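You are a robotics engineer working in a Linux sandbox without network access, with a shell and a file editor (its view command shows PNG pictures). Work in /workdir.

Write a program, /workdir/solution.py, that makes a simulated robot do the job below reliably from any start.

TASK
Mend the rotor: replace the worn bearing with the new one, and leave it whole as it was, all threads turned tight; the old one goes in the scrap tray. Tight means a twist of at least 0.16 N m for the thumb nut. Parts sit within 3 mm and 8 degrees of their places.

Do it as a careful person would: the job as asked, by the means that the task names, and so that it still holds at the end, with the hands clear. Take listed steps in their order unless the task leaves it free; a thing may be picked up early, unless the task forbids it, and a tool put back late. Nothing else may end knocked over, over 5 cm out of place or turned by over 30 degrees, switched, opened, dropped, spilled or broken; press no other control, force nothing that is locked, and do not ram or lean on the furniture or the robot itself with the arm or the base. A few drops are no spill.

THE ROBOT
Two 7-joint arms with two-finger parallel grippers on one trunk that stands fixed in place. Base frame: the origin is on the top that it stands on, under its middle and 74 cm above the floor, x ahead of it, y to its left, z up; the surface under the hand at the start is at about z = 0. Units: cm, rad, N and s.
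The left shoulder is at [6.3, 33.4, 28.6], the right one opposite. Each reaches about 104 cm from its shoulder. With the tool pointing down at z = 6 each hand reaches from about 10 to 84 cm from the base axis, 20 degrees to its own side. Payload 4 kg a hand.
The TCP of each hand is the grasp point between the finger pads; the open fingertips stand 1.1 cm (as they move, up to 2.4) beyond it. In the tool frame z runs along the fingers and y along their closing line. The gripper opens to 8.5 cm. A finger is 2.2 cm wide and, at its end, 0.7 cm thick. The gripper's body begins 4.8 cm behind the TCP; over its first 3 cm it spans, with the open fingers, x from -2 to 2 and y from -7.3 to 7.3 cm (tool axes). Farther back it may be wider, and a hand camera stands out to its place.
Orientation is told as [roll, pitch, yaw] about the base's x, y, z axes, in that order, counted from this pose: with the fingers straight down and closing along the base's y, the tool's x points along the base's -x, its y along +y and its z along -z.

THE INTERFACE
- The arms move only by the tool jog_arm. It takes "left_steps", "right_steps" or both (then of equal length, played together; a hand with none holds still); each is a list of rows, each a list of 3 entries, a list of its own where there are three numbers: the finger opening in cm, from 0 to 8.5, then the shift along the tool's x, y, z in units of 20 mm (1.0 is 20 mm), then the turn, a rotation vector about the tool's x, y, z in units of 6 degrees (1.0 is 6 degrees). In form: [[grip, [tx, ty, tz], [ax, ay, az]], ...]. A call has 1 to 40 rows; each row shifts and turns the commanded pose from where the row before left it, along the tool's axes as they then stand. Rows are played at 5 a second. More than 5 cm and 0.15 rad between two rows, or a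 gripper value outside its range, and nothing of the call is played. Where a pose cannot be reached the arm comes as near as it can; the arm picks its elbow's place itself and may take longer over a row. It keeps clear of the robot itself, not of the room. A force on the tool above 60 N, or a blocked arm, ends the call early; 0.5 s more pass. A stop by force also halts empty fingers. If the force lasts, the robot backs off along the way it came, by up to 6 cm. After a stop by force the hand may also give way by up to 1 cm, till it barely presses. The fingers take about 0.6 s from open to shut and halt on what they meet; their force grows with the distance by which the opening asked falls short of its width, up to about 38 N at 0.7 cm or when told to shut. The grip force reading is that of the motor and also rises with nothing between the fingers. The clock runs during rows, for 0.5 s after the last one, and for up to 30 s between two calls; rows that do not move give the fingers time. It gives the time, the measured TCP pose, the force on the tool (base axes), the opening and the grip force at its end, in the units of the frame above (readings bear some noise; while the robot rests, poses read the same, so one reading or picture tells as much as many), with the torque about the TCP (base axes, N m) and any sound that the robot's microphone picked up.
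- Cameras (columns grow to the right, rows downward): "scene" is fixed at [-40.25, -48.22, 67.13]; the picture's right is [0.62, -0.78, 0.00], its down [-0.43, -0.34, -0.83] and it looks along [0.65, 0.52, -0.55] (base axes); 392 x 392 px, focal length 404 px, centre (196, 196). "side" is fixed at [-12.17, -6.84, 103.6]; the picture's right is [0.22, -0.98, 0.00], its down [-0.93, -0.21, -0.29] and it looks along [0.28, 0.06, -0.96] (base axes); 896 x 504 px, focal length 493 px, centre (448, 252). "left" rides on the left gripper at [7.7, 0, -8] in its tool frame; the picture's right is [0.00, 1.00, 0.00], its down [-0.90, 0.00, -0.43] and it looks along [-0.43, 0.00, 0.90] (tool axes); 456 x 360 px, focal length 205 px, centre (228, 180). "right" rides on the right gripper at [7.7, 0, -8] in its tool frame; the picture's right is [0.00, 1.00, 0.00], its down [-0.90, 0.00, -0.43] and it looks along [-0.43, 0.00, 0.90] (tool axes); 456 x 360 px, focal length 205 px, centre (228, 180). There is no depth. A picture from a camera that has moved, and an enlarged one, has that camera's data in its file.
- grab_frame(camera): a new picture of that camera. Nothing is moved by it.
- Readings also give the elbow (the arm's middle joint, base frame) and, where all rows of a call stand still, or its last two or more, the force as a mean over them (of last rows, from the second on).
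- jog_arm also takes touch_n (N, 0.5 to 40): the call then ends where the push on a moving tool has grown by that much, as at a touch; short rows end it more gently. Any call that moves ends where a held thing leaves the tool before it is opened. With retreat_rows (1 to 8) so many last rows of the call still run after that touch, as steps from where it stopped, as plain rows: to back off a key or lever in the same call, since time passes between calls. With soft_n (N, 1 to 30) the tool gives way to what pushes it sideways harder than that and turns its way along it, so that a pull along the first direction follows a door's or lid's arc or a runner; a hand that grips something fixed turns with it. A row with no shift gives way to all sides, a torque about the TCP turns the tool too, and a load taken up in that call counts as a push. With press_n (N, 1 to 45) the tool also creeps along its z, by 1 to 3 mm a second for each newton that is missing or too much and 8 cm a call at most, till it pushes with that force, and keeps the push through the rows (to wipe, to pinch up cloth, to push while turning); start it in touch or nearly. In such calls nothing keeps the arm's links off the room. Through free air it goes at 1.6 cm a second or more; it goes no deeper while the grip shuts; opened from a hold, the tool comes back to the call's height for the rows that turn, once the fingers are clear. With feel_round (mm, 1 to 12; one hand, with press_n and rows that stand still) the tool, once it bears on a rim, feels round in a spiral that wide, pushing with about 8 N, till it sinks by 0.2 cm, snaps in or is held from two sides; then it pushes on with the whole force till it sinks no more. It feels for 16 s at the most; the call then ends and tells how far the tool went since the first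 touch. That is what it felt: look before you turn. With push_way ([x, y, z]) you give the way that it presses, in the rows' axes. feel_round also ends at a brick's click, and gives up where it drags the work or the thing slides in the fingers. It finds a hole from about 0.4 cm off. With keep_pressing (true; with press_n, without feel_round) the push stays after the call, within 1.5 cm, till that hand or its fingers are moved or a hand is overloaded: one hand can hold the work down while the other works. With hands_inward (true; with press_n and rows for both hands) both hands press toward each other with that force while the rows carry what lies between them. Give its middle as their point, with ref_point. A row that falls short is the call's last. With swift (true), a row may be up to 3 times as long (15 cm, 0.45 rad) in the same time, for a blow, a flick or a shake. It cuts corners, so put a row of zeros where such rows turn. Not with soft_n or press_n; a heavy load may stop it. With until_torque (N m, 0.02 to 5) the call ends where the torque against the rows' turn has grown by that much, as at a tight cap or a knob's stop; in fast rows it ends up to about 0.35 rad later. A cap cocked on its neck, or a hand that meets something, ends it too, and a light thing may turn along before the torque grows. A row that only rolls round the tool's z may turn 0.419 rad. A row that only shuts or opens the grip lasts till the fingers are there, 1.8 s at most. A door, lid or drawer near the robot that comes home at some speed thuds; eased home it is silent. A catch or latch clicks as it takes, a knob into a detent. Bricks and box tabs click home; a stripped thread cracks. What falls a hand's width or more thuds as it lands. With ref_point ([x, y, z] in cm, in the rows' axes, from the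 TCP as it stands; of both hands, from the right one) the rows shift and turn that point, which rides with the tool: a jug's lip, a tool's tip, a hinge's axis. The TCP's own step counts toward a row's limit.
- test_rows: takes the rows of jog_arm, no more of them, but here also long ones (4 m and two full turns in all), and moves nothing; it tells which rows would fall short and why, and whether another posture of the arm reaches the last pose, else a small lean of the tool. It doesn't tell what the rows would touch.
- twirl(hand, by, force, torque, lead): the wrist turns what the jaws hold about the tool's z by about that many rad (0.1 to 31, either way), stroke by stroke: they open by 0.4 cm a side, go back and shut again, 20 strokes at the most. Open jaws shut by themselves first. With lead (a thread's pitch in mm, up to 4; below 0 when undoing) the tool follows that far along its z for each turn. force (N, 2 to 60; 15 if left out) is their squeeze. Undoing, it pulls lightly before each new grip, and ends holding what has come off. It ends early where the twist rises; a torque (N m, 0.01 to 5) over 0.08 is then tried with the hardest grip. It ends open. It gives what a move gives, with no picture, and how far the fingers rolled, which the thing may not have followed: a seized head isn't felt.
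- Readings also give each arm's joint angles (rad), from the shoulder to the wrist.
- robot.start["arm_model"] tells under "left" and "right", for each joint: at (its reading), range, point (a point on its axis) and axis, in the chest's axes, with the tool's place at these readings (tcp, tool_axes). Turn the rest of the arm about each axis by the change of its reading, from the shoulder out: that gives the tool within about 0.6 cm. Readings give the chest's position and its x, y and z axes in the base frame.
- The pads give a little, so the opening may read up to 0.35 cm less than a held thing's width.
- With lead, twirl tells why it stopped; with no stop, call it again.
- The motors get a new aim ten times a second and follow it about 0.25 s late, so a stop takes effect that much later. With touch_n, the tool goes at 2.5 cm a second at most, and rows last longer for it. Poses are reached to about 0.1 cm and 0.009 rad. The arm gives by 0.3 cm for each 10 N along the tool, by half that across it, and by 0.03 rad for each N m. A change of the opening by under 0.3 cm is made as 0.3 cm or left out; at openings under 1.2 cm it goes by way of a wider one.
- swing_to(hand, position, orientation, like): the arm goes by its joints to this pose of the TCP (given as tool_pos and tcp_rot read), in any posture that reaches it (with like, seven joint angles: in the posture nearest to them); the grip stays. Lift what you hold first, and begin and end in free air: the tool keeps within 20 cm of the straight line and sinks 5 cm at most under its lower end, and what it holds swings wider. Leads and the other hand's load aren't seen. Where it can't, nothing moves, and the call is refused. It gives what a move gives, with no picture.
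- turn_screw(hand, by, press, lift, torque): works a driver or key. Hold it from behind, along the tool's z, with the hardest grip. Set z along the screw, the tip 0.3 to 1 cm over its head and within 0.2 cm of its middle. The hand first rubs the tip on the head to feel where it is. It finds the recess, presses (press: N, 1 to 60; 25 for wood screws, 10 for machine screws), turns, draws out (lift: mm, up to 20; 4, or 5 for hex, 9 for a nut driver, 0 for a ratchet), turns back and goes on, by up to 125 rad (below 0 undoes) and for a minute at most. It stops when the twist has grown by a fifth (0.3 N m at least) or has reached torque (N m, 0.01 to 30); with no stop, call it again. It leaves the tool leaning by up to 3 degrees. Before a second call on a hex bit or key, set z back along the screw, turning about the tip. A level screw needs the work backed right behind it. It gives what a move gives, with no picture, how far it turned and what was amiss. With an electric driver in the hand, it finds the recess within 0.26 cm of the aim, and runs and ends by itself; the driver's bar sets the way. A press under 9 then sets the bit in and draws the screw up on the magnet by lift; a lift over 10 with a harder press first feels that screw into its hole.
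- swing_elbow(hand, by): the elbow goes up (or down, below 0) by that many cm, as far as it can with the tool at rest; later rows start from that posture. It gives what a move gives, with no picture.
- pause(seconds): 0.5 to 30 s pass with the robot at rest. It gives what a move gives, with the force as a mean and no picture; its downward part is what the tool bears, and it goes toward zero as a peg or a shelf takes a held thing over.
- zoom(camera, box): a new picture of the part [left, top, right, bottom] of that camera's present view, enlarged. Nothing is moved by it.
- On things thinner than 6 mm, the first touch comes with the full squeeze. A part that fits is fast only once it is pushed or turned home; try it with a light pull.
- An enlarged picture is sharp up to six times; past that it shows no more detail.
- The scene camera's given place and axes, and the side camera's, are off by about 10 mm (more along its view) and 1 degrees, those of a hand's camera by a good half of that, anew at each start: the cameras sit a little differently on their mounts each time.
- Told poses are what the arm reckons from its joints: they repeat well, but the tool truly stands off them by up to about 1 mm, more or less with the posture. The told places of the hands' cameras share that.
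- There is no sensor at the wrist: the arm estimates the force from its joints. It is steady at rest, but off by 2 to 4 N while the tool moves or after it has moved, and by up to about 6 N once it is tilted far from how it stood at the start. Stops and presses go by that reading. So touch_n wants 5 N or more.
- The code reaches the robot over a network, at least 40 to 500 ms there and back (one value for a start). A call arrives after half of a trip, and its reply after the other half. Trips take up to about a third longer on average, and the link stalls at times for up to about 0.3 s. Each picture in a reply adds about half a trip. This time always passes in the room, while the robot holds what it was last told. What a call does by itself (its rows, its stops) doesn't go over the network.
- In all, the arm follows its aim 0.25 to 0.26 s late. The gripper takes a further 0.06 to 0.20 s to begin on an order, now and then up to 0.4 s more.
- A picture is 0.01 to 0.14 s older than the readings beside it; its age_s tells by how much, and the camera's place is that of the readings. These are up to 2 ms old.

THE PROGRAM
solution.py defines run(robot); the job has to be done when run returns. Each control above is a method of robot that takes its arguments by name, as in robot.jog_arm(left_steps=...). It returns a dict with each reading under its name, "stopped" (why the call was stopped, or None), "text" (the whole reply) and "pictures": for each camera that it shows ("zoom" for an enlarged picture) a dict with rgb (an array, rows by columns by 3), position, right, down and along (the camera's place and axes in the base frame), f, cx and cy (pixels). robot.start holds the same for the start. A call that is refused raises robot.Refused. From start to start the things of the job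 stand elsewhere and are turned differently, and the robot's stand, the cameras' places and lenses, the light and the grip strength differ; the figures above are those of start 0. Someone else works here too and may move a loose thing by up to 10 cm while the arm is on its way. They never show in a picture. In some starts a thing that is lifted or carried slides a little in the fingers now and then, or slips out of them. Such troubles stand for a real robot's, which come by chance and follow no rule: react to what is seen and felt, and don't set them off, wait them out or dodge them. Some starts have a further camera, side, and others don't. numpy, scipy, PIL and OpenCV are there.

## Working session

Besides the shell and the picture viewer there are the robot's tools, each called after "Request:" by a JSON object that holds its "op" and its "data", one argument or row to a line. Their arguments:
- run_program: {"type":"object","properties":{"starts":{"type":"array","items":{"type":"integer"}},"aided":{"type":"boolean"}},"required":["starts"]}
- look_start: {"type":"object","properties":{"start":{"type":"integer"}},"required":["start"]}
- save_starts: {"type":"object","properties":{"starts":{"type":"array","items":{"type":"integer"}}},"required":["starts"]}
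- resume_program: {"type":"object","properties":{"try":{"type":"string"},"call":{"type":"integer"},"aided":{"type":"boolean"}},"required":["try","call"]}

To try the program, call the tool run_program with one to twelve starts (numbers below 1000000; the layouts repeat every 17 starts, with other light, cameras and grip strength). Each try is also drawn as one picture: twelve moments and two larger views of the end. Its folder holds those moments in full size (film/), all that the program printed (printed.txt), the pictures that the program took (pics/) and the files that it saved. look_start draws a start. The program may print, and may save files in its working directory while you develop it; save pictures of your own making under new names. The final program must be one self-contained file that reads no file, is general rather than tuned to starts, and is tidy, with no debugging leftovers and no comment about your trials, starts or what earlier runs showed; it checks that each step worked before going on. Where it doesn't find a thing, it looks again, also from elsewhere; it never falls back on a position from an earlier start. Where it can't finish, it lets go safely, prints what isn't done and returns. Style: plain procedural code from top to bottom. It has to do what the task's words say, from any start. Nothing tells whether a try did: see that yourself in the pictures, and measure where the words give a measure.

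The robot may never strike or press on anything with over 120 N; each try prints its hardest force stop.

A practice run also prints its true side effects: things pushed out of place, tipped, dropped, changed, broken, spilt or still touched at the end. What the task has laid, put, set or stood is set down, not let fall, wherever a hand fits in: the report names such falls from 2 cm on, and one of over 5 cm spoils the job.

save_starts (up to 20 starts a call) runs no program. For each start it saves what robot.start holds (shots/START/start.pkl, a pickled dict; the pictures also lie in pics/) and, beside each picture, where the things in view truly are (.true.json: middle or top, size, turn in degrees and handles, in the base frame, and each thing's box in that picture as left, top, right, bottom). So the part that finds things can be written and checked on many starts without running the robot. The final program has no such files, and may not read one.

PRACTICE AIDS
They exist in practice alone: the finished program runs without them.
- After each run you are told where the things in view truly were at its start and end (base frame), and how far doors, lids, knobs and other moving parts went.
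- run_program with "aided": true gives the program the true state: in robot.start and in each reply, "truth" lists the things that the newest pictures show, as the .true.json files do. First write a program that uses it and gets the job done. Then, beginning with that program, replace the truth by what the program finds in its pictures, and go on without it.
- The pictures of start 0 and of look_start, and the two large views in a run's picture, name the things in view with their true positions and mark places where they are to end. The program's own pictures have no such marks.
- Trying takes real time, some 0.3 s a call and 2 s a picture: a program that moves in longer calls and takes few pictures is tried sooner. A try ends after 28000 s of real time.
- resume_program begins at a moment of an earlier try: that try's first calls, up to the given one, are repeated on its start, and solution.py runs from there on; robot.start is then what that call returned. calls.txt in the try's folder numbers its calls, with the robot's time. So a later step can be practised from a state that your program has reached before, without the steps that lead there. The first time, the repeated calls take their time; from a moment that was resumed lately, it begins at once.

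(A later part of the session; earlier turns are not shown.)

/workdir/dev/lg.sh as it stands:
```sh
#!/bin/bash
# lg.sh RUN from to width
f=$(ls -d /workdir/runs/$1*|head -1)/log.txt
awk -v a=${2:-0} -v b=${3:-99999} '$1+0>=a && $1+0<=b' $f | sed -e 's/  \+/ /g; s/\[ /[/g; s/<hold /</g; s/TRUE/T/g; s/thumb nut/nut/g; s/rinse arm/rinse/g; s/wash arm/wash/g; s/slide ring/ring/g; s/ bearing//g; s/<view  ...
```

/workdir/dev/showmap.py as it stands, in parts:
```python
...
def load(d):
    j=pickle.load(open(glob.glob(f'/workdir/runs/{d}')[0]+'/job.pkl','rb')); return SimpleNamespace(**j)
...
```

```bash
cd /workdir; f(){ sed -e 's/M=\[[^]]*\]//; s/g=[0-9.]*//' | awk '{k=$0; sub(/^ *[0-9.]+ #[0-9]+ /,"",k); sub(/row [0-9]+/,"",k); sub(/short by.*/,"",k); if(k!=p) print; p=k}'; }; echo 12; dev/lg.sh 013_start12 0 900 170 | grep -E "choose_|end survey|!!" | f; dev/lg.sh 013_start12 455 900 170 | f | head -20; echo 16; dev/lg.sh 013_start16 0 900 170 | grep -E "choose_|end survey|!!" |f; dev/lg.sh 013_start16 318 900 170 | f | head -12; echo 6;  dev/lg.sh 013_start6 243 900 200 | f | head -40
```

```text
12
 59.1 #37 end survey -> None S=[3.47 17.81 0] T [3.4, 17.8, 13.1] yaw -135.0 fault=[0.1 -0.12 -0.54 0.87 -0.32 0.19] rinse 47.5 T [3.4, 17.8, 11.3] yaw -133.0 tilt 0 wash
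 76.0 #48 choose_hold(wash) -> <wash t0 a3.8 s0> 
 76.0 #49 choose_hold(rinse) -> <rinse t0 a0 s180> 
 76.0 #50 choose_hold(ring) -> <ring t0 a0 s0> 
 76.0 #51 choose_hold(spacer) -> <spacer t0 a0 s0> 
 76.0 #53 choose_hold(worn) -> <worn t-30 a0 s0> 
 76.0 #57 choose_hold(new) -> <new t-40 a0 s0> 
 76.0 #61 choose_strokes() -> None <nut t0 a0 s0> [92.87 252.87]
 76.0 #62 choose_spot(wash) -> None <place [19.47 23.81 2.6 ] 105.0>
 100.8 #72 choose_spot(rinse) -> None <place [-8.53 19.81 2] -105.0>
 100.8 #73 choose_spot(nut) -> None <place [11.47 7.81 1.7 ] 90.0>
 100.8 #74 choose_spot(ring) -> None <place [15.47 13.81 0.8 ] 0.0>
 100.8 #75 choose_spot(spacer) -> None <place [27.47 19.81 2] 45.0>
 460.2 #258 !! jog_arm ['the right upper arm leant on something, up to 47 N']
 464.3 #260 !! jog_arm ['the right wrist leant on something, up to 38 N', 'stopped in row 4 (right hand): the arm was blocked; the commanded pose is now the measured one'
 466.3 #261 !! jog_arm ['the right upper arm leant on something, up to 7 N']
 460.2 #258 !! jog_arm ['the right upper arm leant on something, up to 47 N']
 462.5 #259 elbow [21.21, -33.51, 67.79] -> [16.78, -30.01, 69.19] dp [-0.06 0.05 0.12] dt 2.3 [0.33 0.28 -0.59 2.33 -0.61 0.96 2.41] ['right hand out of reach, approache
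 464.3 #260 !! jog_arm ['the right wrist leant on something, up to 38 N', 'stopped in row 4 (right hand): the arm was blocked; the commanded pose is now the measured one'
 464.3 #260 approach(<new t-40 a0 s0>, [3.62 -8.36 1.2 ], all, [new], 3.20) -> None q=[0.41 0.74 -0.57 2.45 -0.68 0.44 2.65]
 466.3 #261 !! jog_arm ['the right upper arm leant on something, up to 7 N']
 466.3 #261 END real 1463 cpu 7
 466.3 #261 nut T [11.4, 7.8, 0.9] yaw -127.0
 466.3 #261 rinse T [-8.5, 19.9, 1.3] yaw 76.0
 466.3 #261 ring T [15.4, 13.8, 0.4] yaw -139.0
 466.3 #261 spacer T [27.4, 19.8, 1.0] yaw -135.0
 466.3 #261 wash T [19.3, 23.8, 1.3] yaw -75.0
 466.3 #261 worn T [31.9, 32.6, 1.0] yaw -165.0
 466.3 #261 new T [3.5, -8.3, 0.6] yaw 48.0
 466.3 #261 scrap tray T [31.6, 32.6, 0.4] yaw -149.0 tilt None
16
 41.7 #35 end survey -> None S=[10.24 -5.03 0] T [10.2, -5.0, 13.1] yaw 90.0 fault=[0.3 0.5 -0.21 -0.06 -0.56 -0.34] rinse -65.0 T [10.2, -5.0, 11.3] yaw 115.0 tilt 0 was
 49.5 #45 choose_hold(wash) -> <wash t0 a-3.8 s180> 
 49.5 #46 choose_hold(rinse) -> <rinse t0 a0 s0> 
 49.5 #47 choose_hold(ring) -> <ring t0 a0 s0> 
 49.5 #48 choose_hold(spacer) -> <spacer t0 a0 s0> 
 49.5 #50 choose_hold(worn) -> <worn t-30 a0 s0> 
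 49.5 #52 choose_hold(new) -> <new t-30 a0 s0> 
 49.5 #56 choose_strokes() -> None <nut t0 a0 s0> [-193.64 26.36]
 84.0 #78 choose_spot(wash) -> None <place [24.24 0.97 2.6 ] 90.0>
 95.8 #86 choose_spot(rinse) -> None <place [20.24 -27.03 2] 285.0>
 95.8 #87 choose_spot(nut) -> None <place [14.24 -25.03 1.7 ] 0.0>
 109.9 #96 choose_spot(ring) -> None <place [-7.76 -25.03 0.8 ] 180.0>
 120.2 #104 choose_spot(spacer) -> None <place [-7.76 -33.03 2] 135.0>
 318.1 #213 lay_aside()
 318.1 #214 test: (row 2: the arm would meet the other arm; short by 3.2 cm and 0.0 rad; another posture of the arm reaches the 
 322.7 #218 approach(<spacer t0 a0 s0>, [-7.76 -33.03 2], all, [spacer], 3.30) -> 270.00 q=[1.76 1.11 -0.04 0.78 0.03 1.25 -0.22]
 326.8 #220 lower(2.98) -> 0.06 p=[-7.72 -33.17 3.04] F=[1. 0.1 -1.1]  w=2.59  T [10.2, -5.0, 8.3] yaw 90.0
 327.9 #221 let_go() -> None Mz=-0.05 spacer: T [10.2, -5.0, 8.3] yaw 90.0
 327.9 #221 end lay_aside -> True 
 327.9 #221 carry(wash, lay_aside)
 327.9 #221 take(wash)
 329.7 #223 test: (row 1: the arm would meet the other arm; short by 8.1 cm and 0.0 rad; another posture of the arm reaches the 
 329.7 #224 approach(<wash t0 a-3.8 s180>, [10.24 -5.03 7.3 ], [269.5], [rotor], 3.20) -> None q=[1.76 1.03 -0.04 0.53 0.04 1.58 -0.21]
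 329.7 #224 END real 1031 cpu 8
 329.7 #224 nut T [14.3, -25.1, 0.9] yaw 107.0
6
 244.2 #141 grip(<nut t0 a0 s0>) -> True p=[15.13 10.08 16.29] F=[0.6 2. 0.9]  w=3.4  T [15.2, 10.0, 13.9] yaw -88.0
 248.4 #142 turn_hand([15.17 10.03 14.73], -32.03, 187.97) -> 187.97 p=[15.17 10.03 16.41] F=[1. 1.3 -1.2]  w=3.4  T [15.2, 10.0, 14.0] yaw 133.0
 251.4 #144 nut_is_free() -> True p=[15.07 9.98 17.53] F=[0.6 0.3 -1.5]  w=3.4  T [15.1, 9.9, 15.1] yaw 132.0
 251.4 #144 carry(nut, lay_aside)
 251.4 #144 lay_aside()
 257.1 #148 elbow [10.2, -9.41, 63.19] -> [7.4, -10.0, 63.81] dp [-0.04 0.03 0.66] dt 1.5 [1.53 0.58 -0.22 1.42 0.13 1.15 0.59] ['right hand out of reach, approached as far as the arm can: row 1']
 258.8 #149 approach(<nut t0 a0 s0>, [1.17 18.03 1.7 ], all, [nut], 3.30) -> 135.00 q=[1.54 0.76 -0.2 1.59 0.19 0.81 0.54]
 264.7 #152 lower(2.62) -> 0.66 p=[1.15 18.07 3.28] F=[-0.3 -0.4 0.7]  w=3.4  T [1.2, 18.0, 0.9] yaw 80.0
 266.0 #153 let_go() -> None Mz=-0.03 nut: T [1.2, 18.0, 0.9] yaw 80.0
 266.0 #153 end lay_aside -> True 
 266.0 #153 carry(rinse, lay_aside)
 266.0 #153 take(rinse)
 271.9 #157 approach(<rinse t0 a0 s180>, [15.17 10.03 12.1 ], [115.], [rotor], 3.20) -> 115.00 q=[1.28 0.47 -0.12 1.75 0.07 0.92 0.58]
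 271.9 #158 arm_yaw([<view right>], rinse, [15.17 10.03 12.1 ], -65.00, 12) -> -65.00 T [15.2, 10.0, 11.3] yaw 115.0
 277.5 #161 grip(<rinse t0 a0 s180>) -> True p=[15.22 9.99 12.9 ] F=[-0.1 0.7 -0.4]  w=3.4  T [15.2, 10.0, 11.4] yaw 115.0
 279.4 #162 lay_aside()
 281.8 #164 !! jog_arm ['heard: thud', 'stopped in row 5 (right hand): the held thing left the tool; the commanded pose is now the measured one']
 281.8 #164 find_again()
 281.8 #164 locate(rinse, [[27.34 3.15 0]])
 284.7 #168 find_face(rinse, [27.34 3.15 2], 13) -> [28.74 5.09 2] T [28.8, 5.1, 1.3] yaw 90.0
 284.7 #168 arm_yaw([<view right>], rinse, [28.74 5.09 2], -150.00) -> -90.00 T [28.8, 5.1, 1.3] yaw 90.0
 284.7 #168 take(rinse)
 284.7 #168 approach(<rinse t0 a0 s180>, [28.74 5.09 2], [90.], [rinse], 3.20) -> None q=[1.06 0.27 0.07 1.77 -0.02 1.1 0.38]
 284.7 #168 END real 884 cpu 6
 284.7 #168 nut T [1.2, 18.0, 0.9] yaw 80.0
 284.7 #168 rinse T [28.8, 5.1, 1.3] yaw 90.0
 284.7 #168 ring T [15.2, 10.0, 9.7] yaw 90.0
 284.7 #168 spacer T [15.2, 10.0, 8.3] yaw 90.0
 284.7 #168 wash T [15.2, 10.0, 6.0] yaw 90.0
 284.7 #168 worn T [15.2, 10.0, 4.1] yaw 90.0
 284.7 #168 new T [-0.2, 9.5, 0.6] yaw -90.0
 284.7 #168 scrap tray T [4.2, -15.8, 1.3] yaw 101.0
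```

```bash
cd /workdir; f(){ sed -e 's/M=\[[^]]*\]//; s/g=[0-9.]*//' | awk '{k=$0; sub(/^ *[0-9.]+ #[0-9]+ /,"",k); sub(/row [0-9]+/,"",k); sub(/short by.*/,"",k); if(k!=p) print; p=k}'; }; dev/lg.sh 013_start3 20 120 170 | grep -v "approach(<[^>]*>, \[[^]]*\], [^,]*, \[[a-z,]*\]) ->" | grep -v "None q=" | f | head -42
```

```text
 20.6 #15 find_face(nut, [10.64 -25.38 13.9 ], 1.50) -> [11.25 -24.53 13.9 ] T [10.5, -24.9, 13.1] yaw -45.0
 26.2 #21 find_face(nut, [10.63 -24.71 13.9 ], 1.50) -> [10.62 -24.76 13.9 ] T [10.5, -24.9, 13.1] yaw -45.0
 26.2 #21 update_map() -> None 
 31.2 #24 approach(<nut t-30 a0 s0>, [10.62 -24.75 16.4 ], [-87.26 -102.26 -72.26 -117.26 -57.26], [rotor], 0) -> -72.26 q=[1.69 0.48 0.16 1.85 0.23 0.33 -0.5 ]
 31.2 #25 find_face(nut, [10.62 -24.75 13.9 ], 1.00) -> [10.36 -25.29 13.9 ] T [10.5, -24.9, 13.1] yaw -45.0
 36.9 #29 elbow [18.4, 20.41, 66.8] -> [11.81, 20.52, 68.29] dp [-0.05 0.05 0.04] dt 2.1 [1.18 0.34 -0.36 2.04 -0.51 0.42 1.12] ['left hand out of reach, approached as fa
 40.3 #31 elbow [23.41, 5.82, 55.5] -> [21.78, 5.39, 56.11] dp [-0.02 0.05 0.03] dt 1.2 [1.07 0.86 -0.35 1.07 -0.26 1.36 1.85] ['left hand out of reach, approached as far
 41.1 #32 approach(<nut t-30 a0 s0>, [10.51 -24.91 16.4 ], [-207.26 -222.26 -192.26 -237.26 -177.26], [rotor], 0) -> -177.26 q=[1.06 0.88 -0.35 1.1 -0.25 1.31 1.87]
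 41.1 #33 find_face(nut, [10.51 -24.91 13.9 ], 1.00) -> [10.46 -24.96 13.9 ] T [10.5, -24.9, 13.1] yaw -45.0
 41.1 #33 arm_yaw([<view left>,<view left>,<view left>], rinse, [10.47 -24.92 12.1 ]) -> -20.00 T [10.5, -24.9, 11.3] yaw -20.0
 41.1 #33 arm_yaw([<view left>,<view left>,<view left>], wash, [10.47 -24.92 7.3 ]) -> -45.00 T [10.5, -24.9, 6.0] yaw -45.0
 41.1 #33 end survey -> None S=[10.47 -24.92 0] T [10.5, -24.9, 13.1] yaw -45.0 fault=[0.26 0.08 -1.08 0.18 0.99 1.01] rinse -20.0 T [10.5, -24.9, 11.3] yaw -20.0 tilt 0 
 41.1 #33 plan()
 41.1 #33 locate(new, [[32.87 -32.67 1.2 ],[33.31 -32.75 1.2 ],[33.23 -32.94 1.2 ]])
 48.2 #39 find_face(new, [32.87 -32.67 1.2 ], 13) -> [33.23 -32.79 1.2 ] T [33.1, -32.7, 0.6] yaw -63.0
 48.2 #39 locate(scrap tray, [[16.47 -9.82 2.6 ],[17.06 -10.4 2.6 ],[17.49 -9.8 2.6 ]])
 53.5 #42 elbow [-1.99, 13.7, 65.08] -> [2.11, 15.31, 66.59] dp [0.07 0.04 0.02] dt 1.5 [1.82 0.44 0.64 1.6 -0.28 1.2 -1.7 ] ['left hand out of reach, approached as far a
 54.3 #44 tray_outline([16.47 -9.82 2.6 ]) -> <place [16.97 -10. 2.6 ] 176.3> T [16.9, -10.1, 1.3] yaw 177.0
 54.3 #44 update_map() -> None 
 54.3 #45 choose_hold(wash) -> <wash t-30 a3.8 s0> 
 54.3 #46 choose_hold(rinse) -> <rinse t-30 a0 s202> 
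 54.3 #47 choose_hold(ring) -> <ring t-40 a0 s0> 
 54.3 #48 choose_hold(spacer) -> <spacer t-40 a0 s0> 
 54.3 #50 choose_hold(worn) -> <worn t-30 a0 s0> 
 54.3 #52 choose_hold(new) -> <new t-40 a0 s0> 
 54.3 #55 test: (row 16: the arm would meet the robot's body; short by 0.0 cm and 0.052 rad; no clear posture reaches the last
 54.3 #61 choose_strokes() -> None <nut t-40 a0 s0> [-175.57 -45.57]
 54.3 #62 choose_spot(wash) -> None <place [2.47 13.08 2.6 ] 0.0>
 54.3 #63 choose_spot(rinse) -> None <place [26.47 -28.92 2] 83.0>
 54.3 #64 choose_spot(nut) -> None <place [18.47 1.08 1.7 ] 45.0>
 63.6 #68 elbow [1.79, 10.1, 63.6] -> [4.21, 10.8, 64.3] dp [-0.03 0.02 0.04] dt 1.3 [1.68 0.55 0.39 1.47 -0.22 1.16 -1.79] ['left hand out of reach, approached as far as
 68.6 #70 approach(<ring t0 a0 s0>, [40.56 -18.63 0.8 ], all, [nut,rinse,ring], 2.00) -> 30.00 q=[1.14 1. 0.34 1.14 -0.33 1.05 -1.3 ]
 73.6 #73 lower(2.40) -> 0.03 p=[40.52 -18.59 2.43] F=[-0.8 -0.4 1.2]  w=0.0  
 76.4 #74 feel_table([40.56 -18.63 0.8 ]) -> True 
 76.4 #75 choose_spot(ring) -> None <place [34.47 -20.92 0.8 ] 0.0>
 76.4 #76 choose_spot(spacer) -> None <place [22.47 -20.92 2] 315.0>
 76.4 #76 end plan -> None 
 76.4 #76 undo_nut()
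 89.1 #80 elbow [26.19, 18.07, 62.4] -> [15.9, 16.29, 65.88] dp [0.03 0.07 0.11] dt 4.2 [1.06 0.48 -0.28 1.93 -1.07 0.32 1.61] ['left hand out of reach, approached as far
 90.1 #81 approach(<nut t-40 a0 s0>, [10.47 -24.92 13.9 ], -110.57, [rotor], 2.00) -> -110.57 q=[0.98 0.55 -0.4 1.96 -1.17 0.22 1.76]
 93.2 #82 turn_hand([10.47 -24.92 15.9 ], -110.57, -175.57) -> -175.57 
 96.4 #84 grip(<nut t-40 a0 s0>) -> True p=[11.36 -24.84 15.08] F=[0.5 1.8 -1.3]  w=3.32  T [10.5, -24.9, 13.1] yaw -45.0
```

```bash
cd /workdir; cat > /tmp/t.py <<'E'
import sys,pickle; sys.path.insert(0,'/workdir')
from main import *
np.set_printoptions(precision=2,suppress=True)
st=pickle.load(open(f'/workdir/shots/0/start.pkl','rb'))
m=st['arm_model']['left']; print({k:np.array(v).round(2).tolist() for k,v in m.items()})
P=np.array(m['point'])+st['chest position']; A=np.array(m['axis']); q0=np.array(m['at'])
def fk(q):
    R=np.eye(3); t=np.zeros(3); ps=[];ax=[]
    for p,a,d in zip(P,A,q-q0):
        ps.append(R@p+t); ax.append(R@a)
        r=Rotation.from_rotvec(a*d).as_matrix(); t=R@(p-r@p)+t; R=R@r
    return R@(np.array(m['tcp'])+st['chest position'])+t, R@np.array(m['tool_axes']).T, np.array(ps),np.array(ax)
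q=np.array([1.47,0.34,0,1.93,0,0.88,-1.81])
for deg in (-75,-120):
    for i in range(100):
        p,R,ps,ax=fk(q); J=np.vstack([np.cross(ax,p-ps).T/100,ax.T])
        q=q+np.linalg.pinv(J)@np.r_[0,0,0,0,0,np.radians(deg)/100]
    print(q,fk(q)[2][3])
print('real [1.26 0.36 -0.28 1.91 0.13 0.89 -0.64] [0.92 0.44 -0.74 1.9 0.37 0.93 1.22]')
E
python3 /tmp/t.py
```

```text
Traceback (most recent call last):
  File "/tmp/t.py", line 5, in <module>
    m=st['arm_model']['left']; print({k:np.array(v).round(2).tolist() for k,v in m.items()})
                                        ~~~~~~~~~~~~~~~~~^^^
numpy._core._exceptions._UFuncOutputCastingError: Cannot cast ufunc 'multiply' output from dtype('float64') to dtype('bool') with casting rule 'same_kind'
```

```bash
cd /workdir; ls; wc -l src/*.py; cat build.sh; cat src/a_head.py; cat dev/tail.py
```

```text
build.sh
dev
main.py
mont.py
pics
runs
shots
solution.py
src
start0
summ.py
  122 src/a_head.py
  227 src/b_see.py
  325 src/c_plan.py
  571 src/d_job.py
 1245 total
#!/bin/bash
cd /workdir; cat src/a_head.py src/b_see.py src/c_plan.py src/d_job.py > main.py
if [ "$1" = final ]; then cp main.py solution.py; else cat main.py dev/tail.py "$@" > solution.py; fi
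python3 -m pyflakes main.py 2>/dev/null; python3 -c "import ast;ast.parse(open('solution.py').read())"; wc -l main.py
"""Mend the spray rotor: take it apart, swap the worn bearing for the new one and build it up again.

One hand does the work while the other arm stands tall out of the way. Lengths are in cm, angles in degrees.
A part's place is the middle of its top face. The hand's yaw is the direction in which its camera stands out,
and its tilt is how far it leans that way.
"""
from types import SimpleNamespace

import cv2
import numpy as np
from scipy import ndimage, optimize, signal, spatial
from scipy.spatial.transform import Rotation, Slerp

NUT, RINSE, RING, SPACER, WASH = "thumb nut", "rinse arm", "slide ring", "spacer", "wash arm"
WORN, NEW, TRAY, ROTOR = "worn bearing", "new bearing", "scrap tray", "rotor"
STACK = [NUT, RINSE, RING, SPACER, WASH]

# Ways to hold a part: (dislike, tilt of the hand, how far the hub is from the pads toward the camera,
# yaw of the hand against a spray arm). A bearing sits so low that the palm has to lean past the spindle.
ROUND_HOLDS = [(0, 0, 0, 0), (2, -30, 0, 0), (3, -40, 0, 0)]
BEARING_HOLDS = [(0, -30, 0, 0), (1, -40, 0, 0)]
RINSE_HOLDS = [(0, 0, 0, 0), (1.5, 0, 0, 22), (1.5, 0, 0, -22), (2, -30, 0, 0), (3, -30, 0, 22), (3, -30, 0, -22),
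               (4, -40, 0, 22), (4, -40, 0, -22), (5, -30, 3.5, 0), (6, -40, 3.5, 0)]
WASH_HOLDS = [(0, 0, 3.8, 0), (1, 0, 4.8, 0), (2, 0, -3.8, 0), (2, -30, 3.8, 0), (3, -40, 3.8, 0), (4, -30, 5.0, 0),
              (5, -40, 5.0, 0)]

# top: height of the top face on the spindle; rims: radii of the two edges on that face; bite: how far below it
# the fingertips go; reach and girth: half the length and width of a spray arm.
PARTS = {
    name: SimpleNamespace(top=top, height=height, radius=radius, rims=np.array(rims), bite=bite, reach=reach,
                          girth=girth, colour=colour, holds=holds)
    for name, top, height, radius, rims, bite, reach, girth, colour, holds in [
        (NUT, 13.9, 1.7, 1.7, (1.65, 0.6), 1.4, 0, 0, "green", ROUND_HOLDS),
        (RINSE, 12.1, 2.0, 1.7, (1.67, 0.92), 1.55, 13.5, 0.7, None, RINSE_HOLDS),
        (RING, 10.1, 0.8, 2.0, (1.97, 0.89), 0.68, 0, 0, None, ROUND_HOLDS),
        (SPACER, 9.3, 2.0, 1.35, (1.31, 0.9), 1.4, 0, 0, None, ROUND_HOLDS),
        (WASH, 7.3, 2.6, 2.4, (2.38, 0.93), 2.15, 15.8, 1.65, None, WASH_HOLDS),
        (WORN, 4.7, 1.2, 2.1, (2.08, 0.9), 1.08, 0, 0, "brown", BEARING_HOLDS),
        (NEW, 4.7, 1.2, 2.1, (2.08, 0.9), 1.08, 0, 0, "blue", BEARING_HOLDS)]}
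SPINDLE_TOP = 13.9
PITCH = 0.15
TRAY_HALF, TRAY_FLOOR, TRAY_RIM = np.array([5.7, 4.2]), 0.4, 2.6
HUES = {"green": (110, 170), "blue": (200, 245), "red": (-18, 14), "brown": (14, 48)}

TRAVEL_HEIGHT = 19.5  # of the TCP: whatever it carries clears the spindle
FINGER_GAP = 1.3  # how much wider than a part the fingers open
UPPER_ARM, FOREARM, HAND_LENGTH, SHOULDER_HEIGHT = 42.1, 31.4, 30.95, 28.6
MAST_FOOT, MAST_HEAD = np.array([0.0, 0.0, 10.0]), np.array([-19.0, 0.0, 84.0])
MAST_BAR = np.array([[-9.3, 0, 9.5], [4.3, 0, 9.5]])
MAP_HALF, MAP_STEP = 60, 0.5
ALL_YAWS = np.arange(0.0, 360, 15)
UNFIT = 50  # the cost from which a pose is out of the question
UP = np.array([0.0, 0.0, 1.0])


class Stuck(Exception):
    """The job cannot go on."""


class Slipped(Exception):
    """The held part has left the fingers."""


# ---------------------------------------------------------------- geometry

def heading(yaw):
    """The level unit vector(s) of that yaw."""
    angle = np.radians(yaw)
    return np.stack([np.cos(angle), np.sin(angle), np.zeros_like(angle)], -1)


def azimuth(vector):
    return np.degrees(np.arctan2(vector[..., 1], vector[..., 0]))


def wrapped(angle, period=360):
    return (angle + period / 2) % period - period / 2


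def attitude(yaw, tilt=0):
    """The tool's axes, as the columns of a matrix, for one or many yaws and tilts."""
    yaw, tilt = np.broadcast_arrays(yaw, np.radians(tilt))
    ahead, cos, sin = heading(yaw), np.cos(tilt)[..., None], np.sin(tilt)[..., None]
    return np.stack([ahead * cos - UP * sin, heading(yaw - 90), -ahead * sin - UP * cos], -1)


def yaw_and_tilt(axes):
    yaw = azimuth(axes[:, 1]) + 90
    return yaw, np.degrees(np.arctan2(-axes[:, 2] @ heading(yaw), -axes[2, 2]))


def at_height(point, height):
    return np.array([point[0], point[1], height], float)


def fingertip(opening):
    """How far the fingertips stand beyond the TCP."""
    return 5.715 * np.sqrt(1 - (opening / 11.43 - 0.103) ** 2) - 3.285


def make_hold(name, dislike, tilt, along, skew):
    """A way to hold a part, with the part's place in the tool frame."""
    part = PARTS[name]
    width = 2 * (part.girth if along else part.radius)
    axes, sine = attitude(0, tilt), np.sin(np.radians(tilt))
    tcp = np.array([-sine, 0, 1.1 * abs(sine) - part.bite]) - fingertip(width) * axes[:, 2]
    return SimpleNamespace(name=name, dislike=dislike, tilt=tilt, along=along, skew=skew, width=width,
                           offset=axes.T @ (np.array([along, 0, 0]) - tcp))


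def holds_of(name):
    ends = (0, 180) if PARTS[name].reach else (0,)
    return [make_hold(name, dislike, tilt, along, skew + end)
            for dislike, tilt, along, skew in PARTS[name].holds for end in ends]


def hold_pose(hold, face, yaw):
    """The pose(s) of the tool that put the held part's top face there."""
    axes = attitude(yaw, hold.tilt)
    return face - axes @ hold.offset, axes




# ======== DEV ONLY ========
import time as _t, pickle as _pk, traceback as _tb
np.set_printoptions(precision=2, suppress=True, linewidth=200)
_S = SimpleNamespace(depth=0, truth={}, t0=_t.time(), n=0, job=None, clock=0)
_F = open('log.txt', 'w')
def _log(*a): print(f'{_S.clock:6.1f} #{_S.n:<4d}' + '  ' * _S.depth, *a, flush=True, file=_F)
def _short(v):
    if isinstance(v, SimpleNamespace):
        if hasattr(v, 'rgb'): return f'<view {v.camera}>'
        if hasattr(v, 'skew'): return f'<hold {v.name} t{v.tilt} a{v.along} s{v.skew}>'
        if hasattr(v, 'face'): return f'<place {v.face} {v.yaw:.1f}>'
    if isinstance(v, np.ndarray) and v.size > 6: return f'<{v.shape}>'
    if isinstance(v, list): return '[' + ','.join(_short(x) for x in v[:3]) + ']'
    if isinstance(v, tuple): return '(' + ','.join(_short(x) for x in v[:3]) + ')'
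    if isinstance(v, float): return f'{v:.2f}'
    if callable(v): return v.__name__
    return str(v)
def _true(name):
    t = _S.truth.get(name)
    return '' if not t else f"TRUE {t.get('centre', t.get('top'))} yaw {t['yaw']} tilt {t.get('tilt')}"
def _wrap(name, enter=False, extra=None):
    f = globals()[name]
    def g(job, *a, **k):
        _S.job = job
        txt = name + '(' + ', '.join(_short(x) for x in a) + ''.join(f', {x}={_short(y)}' for x, y in k.items()) + ')'
        if enter: _log(txt)
        _S.depth += 1
        try: r = f(job, *a, **k)
        finally: _S.depth -= 1
        if not enter or extra or r is not None: _log(('  end ' + name if enter else txt), '->', _short(r), extra(job, r, *a) if extra else '')
        return r
    g.__name__ = name; globals()[name] = g
def _state(job, *a):
    return f"p={reading(job,'tool_pos')} F={reading(job,'contact_force')} M={reading(job,'moment')} w={reading(job,'width')} g={reading(job,'grasp_force')} " + (_true(job.held.name) if job.held else '')
def _dump(job, *a):
    d = {k: v for k, v in vars(job).items() if k not in ('robot', 'reply')}
    d['reply'] = {k: v for k, v in job.reply.items() if k != 'pictures'}; d['truth'] = _S.truth
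    _pk.dump(d, open('job.pkl', 'wb')); return ''
for _n in 'carry take locate find_again undo_nut start_nut tighten_nut check_rotor stand_aside scrap lay_aside mount'.split(): _wrap(_n, True)
_wrap('survey', True, lambda j, r: f"S={j.spindle} {_true(NUT)} fault={j.mount_fault[j.hand]*[1,1,1,100,100,100]} rinse {j.seats[RINSE].yaw} {_true(RINSE)} wash {j.seats[WASH].yaw} {_true(WASH)}" + _dump(j))
_wrap('update_map', False, _dump); _wrap('plan', True, _dump)
_wrap('hand_cost'); _wrap('change_hands', True); _wrap('choose_hold'); _wrap('feel_table'); _wrap('nut_is_free', False, _state)
_wrap('choose_strokes', False, lambda j, r: f'{_short(j.holds[NUT])} {np.array(j.stroke)}')
_wrap('choose_spot', False, lambda j, r, n: _short(j.spots[n]))
_wrap('find_face', False, lambda j, r, v, n, *a: _true(n)); _wrap('arm_yaw', False, lambda j, r, v, n, *a: _true(n))
_wrap('tray_outline', False, lambda j, r, *a: _true(TRAY))
_wrap('lower', False, _state); _wrap('grip', False, _state); _wrap('turn_hand', False, lambda j, r, *a: _state(j) if j.held else '')
_wrap('let_go', False, lambda j, r: f"Mz={reading(j,'moment')[2]} " + ' '.join(f'{n}: {_true(n)}' for n, p in list(j.places.items())[-1:]))
_wrap('approach', False, lambda j, r, *a: f"q={reading(j,'joint angles')}")
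class _Robot:
    def __init__(s, robot): s._r = robot; s.start = robot.start; s.Refused = robot.Refused; s._note(robot.start)
    def _note(s, r):
        _S.clock = r.get('clock', _S.clock)
        for t in r.get('truth', []) or []: _S.truth[t['name']] = t
    def __getattr__(s, name):
        def call(**k):
            r = getattr(s._r, name)(**k); _S.n += 1; s._note(r)
            ex = [l[:170] for l in r['text'].split('\n') if l and not l.startswith(('left_', 'right_', 'chest', 'clock', 'right joints', 'left joints', 'truth'))]
            if name == 'test_rows':
                if 'every row is in reach' not in r['text']: _log('   test:', r['text'][r['text'].find('('):][:110].replace('\n', ' '))
            elif name == 'swing_elbow':
                j = _S.job; h = j.hand
                _log('   elbow', j.reply[h + '_elbow'], '->', r[h + '_elbow'], 'dp', np.subtract(r[h + '_tool_pos'], j.pos), 'dt', round(r['clock'] - j.reply['clock'], 1), np.array(r[h + '_joint angles']), ex[:1])
            elif name in ('jog_arm', 'swing_to'):
                ex = [l for l in ex if 'as much as was asked' not in l and not l.startswith(('hardest press', 'stops so far'))]
                if ex: _log('   !!', name, ex)
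            return r
        return call
_run = run
def run(robot):
    try: _run(_Robot(robot))
    except Exception: print(_tb.format_exc())
    _log('END real', round(_t.time() - _S.t0), 'cpu', round(_t.process_time()))
    for n in list(PARTS) + [TRAY]: _log(n, _true(n))
```

```bash
cd /workdir; cat src/b_see.py
```

```text
# ---------------------------------------------------------------- pictures

def make_view(job, picture, camera):
    """A picture in neutral colours, with its camera's pose as it is told."""
    rgb = picture["rgb"].astype(np.float32)
    if camera not in job.white:
        lit = rgb[(rgb.min(-1) > 25) & (rgb.max(-1) < 245)]
        job.white[camera] = np.median(lit.mean(1, keepdims=True) / lit, 0).astype(np.float32)
    return SimpleNamespace(rgb=rgb * job.white[camera], camera=camera, origin=np.array(picture["position"], float),
                           axes=np.column_stack([picture["right"], picture["down"], picture["along"]]),
                           f=picture["f"], centre=np.array([picture["cx"], picture["cy"]], float))


def camera_pose(job, view):
    """The camera's pose, set right by what is known of how it sits on its mount."""
    fault = job.mount_fault.get(view.camera, np.zeros(6))
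    return view.origin + view.axes @ fault[:3], view.axes @ Rotation.from_rotvec(fault[3:]).as_matrix()


def project(job, view, points):
    origin, axes = camera_pose(job, view)
    local = (points - origin) @ axes
    return view.centre + view.f * local[..., :2] / np.maximum(local[..., 2:], 1e-3)


def back_project(job, view, pixels, height):
    origin, axes = camera_pose(job, view)
    rays = (pixels - view.centre) / view.f @ axes[:, :2].T + axes[:, 2]
    return origin + rays * (height - origin[2]) / np.minimum(rays[..., 2:], -1e-3)


def sample(job, view, image, points):
    """The image's values at a two-dimensional array of points; zero out of view."""
    pixels = np.clip(project(job, view, points) - 0.5, -9, 9999).astype(np.float32)
    return cv2.remap(image, pixels[..., 0], pixels[..., 1], cv2.INTER_LINEAR)


def level_grid(middle, half, step):
    ticks = np.arange(-round(half / step), round(half / step) + 1) * step
    x, y = np.meshgrid(ticks, ticks)
    return middle + np.stack([x, y, 0 * x], -1)


def grab(job, camera=None):
    camera = camera or job.hand
    return make_view(job, job.robot.grab_frame(camera=camera)["pictures"][camera], camera)


def close_up(job, point, half):
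    """An enlarged picture of the hand's camera that spans so many cm to each side of the point."""
    lens = job.lenses[job.hand]
    local = (job.axes.T @ (point - job.pos) - lens.origin) @ lens.axes
    middle = lens.centre + lens.f * local[:2] / local[2]
    span = lens.f * (half + 0.8) * np.linalg.norm(local) / local[2] ** 2
    box = np.r_[np.maximum(middle - span, 0), np.minimum(middle + span, 2 * lens.centre)]
    if min(box[2:] - box[:2]) < 20:
        return grab(job)
    return make_view(job, job.robot.zoom(camera=job.hand, box=[int(v) for v in box])["pictures"]["zoom"], job.hand)


def coloured(rgb, colour):
    hue, saturation, value = np.moveaxis(cv2.cvtColor(rgb / 255, cv2.COLOR_RGB2HSV), -1, 0)
    low, high = HUES[colour]
    pale = 0.5 if colour in ("red", "blue") else 0.25
    return ((hue - low) % 360 < high - low) & (saturation > pale) & (value * saturation > 0.06)


def colour_spots(job, view, name):
    """(doubt, place) of the patches that have the thing's colour and size and aren't printed on paper."""
    part = PARTS.get(name, SimpleNamespace(colour="red", radius=5.5, height=TRAY_RIM))
    top = part.top if name == NUT else part.height
    depth = 1.0 if name == NUT else part.height
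    mask = coloured(view.rgb, part.colour)
    grey = view.rgb.mean(-1)
    patches, _ = ndimage.label(ndimage.binary_dilation(mask, iterations=2))
    spots = []
    for index in np.nonzero(np.bincount(patches[mask], minlength=1) >= 12)[0]:
        patch = mask & (patches == index)
        middle = np.argwhere(patch).mean(0)[::-1] + 0.5
        place = at_height(back_project(job, view, middle, top - depth / 2), top)
        if np.hypot(*place[:2]) > 75:
            continue
        rim = place + part.radius * heading(np.arange(0, 360, 20))
        outline = project(job, view, np.vstack([rim, rim - depth * UP])).astype(np.float32)
        size = patch.sum() / (0.9 * cv2.contourArea(cv2.convexHull(outline)))
        away = ndimage.distance_transform_edt(~patch) / np.ptp(outline[:, 0])
        around = grey[(away > 0.2) & (away < (0.4 if name == TRAY else 1.2))]
        paper = np.mean(around > 1.25 * view.rgb[patch].max(1).mean())
        if 0.25 < size < 1.6 and paper < 0.7:
            spots.append((abs(np.log(size)) + 1.5 * paper, place))
    return sorted(spots, key=lambda spot: spot[0])


def slopes(image):
    """Gradients of the three colours' logarithms, as complex numbers."""
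    logs = np.log(image + 15)
    return sum(unit * ndimage.gaussian_filter(logs, (1.2, 1.2, 0), order=order)
               for unit, order in ((1, (0, 1, 0)), (1j, (1, 0, 0))))


def find_face(job, view, name, guess, search):
    """The middle of the part's top face, from its two round edges, within so many cm of the guess; or None."""
    part = PARTS[name]
    step = max(0.025, 0.5 * np.linalg.norm(guess - view.origin) / view.f)
    size = int(part.rims[0] / step) + 6
    grid = level_grid(guess, search + size * step, step)
    image = sample(job, view, view.rgb, grid)
    slope = slopes(image)
    edges = (slope ** 2).sum(-1)
    edges /= abs(edges) + 0.015 ** 2
    spokes = level_grid(np.zeros(3), size * step, step) @ [1, 1j, 0] + 1e-9
    fits = []
    for rim in part.rims:
        ring = np.exp(-0.5 * ((abs(spokes) - rim) / (1.6 * step)) ** 2)
        fits.append(signal.fftconvolve(edges, ring / ring.sum() * spokes.conj() / spokes, "valid").real)
    face = (abs(spokes) > part.rims[1]) & (abs(spokes) < part.rims[0])
    tint = coloured(image, part.colour) if part.colour else ~sum(coloured(image, c) for c in HUES).astype(bool)
    tinted = signal.fftconvolve(tint, face / face.sum(), "valid") > 0.6
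    score = np.sqrt(np.maximum(fits[0], 0) * np.maximum(fits[1], 0)) * tinted
    if score.max() < 0.4:
        return None
    row, column = np.unravel_index(score.argmax(), score.shape)
    middle, scale = np.array([column + size, row + size], float), 1.0
    rays = heading(np.arange(0, 360, 5))[:, :2]
    for window in (5, 3):
        shifts, terms, misses = np.linspace(-window, window, 31), [], []
        for rim in part.rims / step:
            probes = (middle + rays[:, None] * (scale * rim + shifts)[:, None]).astype(np.float32)
            across = sum(cv2.remap(np.float32(values), probes[..., 0], probes[..., 1], cv2.INTER_LINEAR)
                         * rays[:, axis, None, None] for axis, values in enumerate((slope.real, slope.imag)))
            strength = np.linalg.norm(across, axis=-1)
            peak = strength.argmax(1)
            seen = (peak > 0) & (peak < 30) & (strength.max(1) > 0.012)
            terms.append(np.column_stack([rays, np.full(len(rays), rim)])[seen])
            misses.append(shifts[peak][seen])
        terms, misses = np.vstack(terms), np.concatenate(misses)
        change = optimize.least_squares(lambda x: terms @ x - misses, np.zeros(3), loss="cauchy", f_scale=0.7).x
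        middle, scale = middle + change[:2], scale + change[2]
    return grid[0, 0] + step * np.append(middle, 0)


def arm_yaw(job, views, name, face, guess=0, span=90):
    """The yaw at which a spray arm with its hub there stands out best from what is beside it."""
    part = PARTS[name]
    yaws = guess + np.arange(-span - 4, span + 4.1, 0.5)
    stations = np.linspace(4, part.reach - 1.2, 18)
    girth = part.girth - (0.025 * (stations - 4) if name == WASH else 0 * stations)
    stations, girth = np.r_[stations, -stations], np.r_[girth, girth]
    axis = face - UP * part.height / 2 + heading(yaws)[:, None] * stations[:, None]
    across = heading(yaws + 90)[:, None]
    score = np.zeros(len(yaws))
    for view in views:
        logs = np.log(view.rgb.mean(-1) + 15)
        for side in (-1, 1):
            inner, outer = (sample(job, view, logs, axis + side * across * (girth + shift)[:, None])
                            for shift in (-0.4, 0.45))
            score += np.where((inner > 0) & (outer > 0), np.clip(inner - outer, -0.3, 0.3), 0).sum(1)
        if name == RINSE:
            brass = cv2.GaussianBlur(np.float32(coloured(view.rgb, "brown")), (0, 0), 1)
            nozzles = face + heading(yaws)[:, None] * np.array([-11.5, -6.5, 6.5, 11.5])[:, None]
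            score += 4 * sample(job, view, brass, nozzles).sum(1)
    return yaws[8:-8][ndimage.gaussian_filter1d(score, 2)[8:-8].argmax()]


def tray_outline(job, view, guess):
    """The tray's place and yaw, if its whole rim shows near the guess."""
    grid = level_grid(at_height(guess, TRAY_RIM), 20, 0.1)
    red = ndimage.binary_opening(coloured(sample(job, view, view.rgb, grid), "red"), iterations=2)
    patches, _ = ndimage.label(ndimage.binary_dilation(red, iterations=16))
    if not red.any():
        return None
    points = grid[red & (patches == np.bincount(patches[red]).argmax())][:, :2]
    middle, sides, yaw = cv2.minAreaRect(points.astype(np.float32))
    if np.abs(np.sort(sides)[::-1] - 2 * TRAY_HALF).max() > 1.0:
        return None
    return SimpleNamespace(face=at_height(middle, TRAY_RIM), yaw=yaw + 90 * (sides[1] > sides[0]))


def table_votes(job, view):
    """For each cell of the map: 1 if this view shows bare table there, -1 if something else, 0 if it is hidden."""
    grid = level_grid(job.spindle, MAP_HALF, MAP_STEP)
    origin, axes = camera_pose(job, view)
    fingers = hand_spheres(view.opening)
    spheres = [np.column_stack([view.pos + fingers[:, :3] @ view.tool.T, fingers[:, 3] + 0.5])[fingers[:, 2] > -8]]
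    rods = [(MAST_FOOT, MAST_HEAD, 2.4), (*MAST_BAR, 3.0)] + [(base, base + 50 * UP, 5) for base in job.bases.values()]
    spheres += [np.column_stack([np.linspace(first, last, 50), np.full(50, radius)]) for first, last, radius in rods]
    hidden = np.zeros(view.rgb.shape[:2], np.uint8)
    for *middle, radius in np.vstack(spheres):
        depth = (middle - origin) @ axes[:, 2]
        if depth > 0.5 * np.linalg.norm(middle - origin):
            spot = project(job, view, np.array(middle))
            cv2.circle(hidden, (int(spot[0]), int(spot[1])), int(1.2 * view.f * radius / depth), 1, -1)
    shown = sample(job, view, 1 - np.float32(hidden), grid) > 0.99
    shown &= np.linalg.norm(grid - origin, axis=-1) < 2 * origin[2]
    image = sample(job, view, cv2.GaussianBlur(view.rgb, (0, 0), 1), grid) + 5
    near = shown & (np.linalg.norm(grid - at_height(origin, 0), axis=-1) < 30)
    tone = np.log(image / np.percentile(image[near], 40, axis=0))
    return shown * np.where((tone.mean(-1) < 0.55) & (np.ptp(tone, axis=-1) < 0.25), 1, -1)


def room_around(cells):
    """Each cell's distance to the nearest of these."""
    return ndimage.distance_transform_edt(~cells) * MAP_STEP if cells.any() else np.full(cells.shape, 99.0)


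def update_map(job):
    """From all views so far: how far each cell is from anything but bare table, and from big unknown things."""
    grid = level_grid(job.spindle, MAP_HALF, MAP_STEP)
    votes = sum(table_votes(job, view) for view in job.overviews)
    strange = (votes < 0) & (np.linalg.norm(grid - job.spindle, axis=-1) > 19)
    if TRAY in job.places:
        strange &= np.linalg.norm(grid - at_height(job.places[TRAY].face, 0), axis=-1) > 8
    cores = room_around(~strange) > 1.2
    patches, _ = ndimage.label(room_around(cores) < 5.5)
    big = np.zeros(cores.shape, np.uint8)
    for index in np.nonzero(np.bincount(patches[cores], minlength=1) * MAP_STEP ** 2 > 25)[0]:
        cv2.fillConvexPoly(big, cv2.convexHull(np.argwhere((cores & (patches == index)).T).astype(np.int32)), 1)
    job.big_room = room_around(big > 0) - 1.5
    job.bare_room = np.minimum(room_around(votes <= 0), job.big_room)


def map_value(job, cells, points):
    index = (points[..., :2] - job.spindle[:2] + MAP_HALF) / MAP_STEP
    index = np.clip(np.round(index).astype(int), 0, len(cells) - 1)
    return cells[index[..., 1], index[..., 0]]
```

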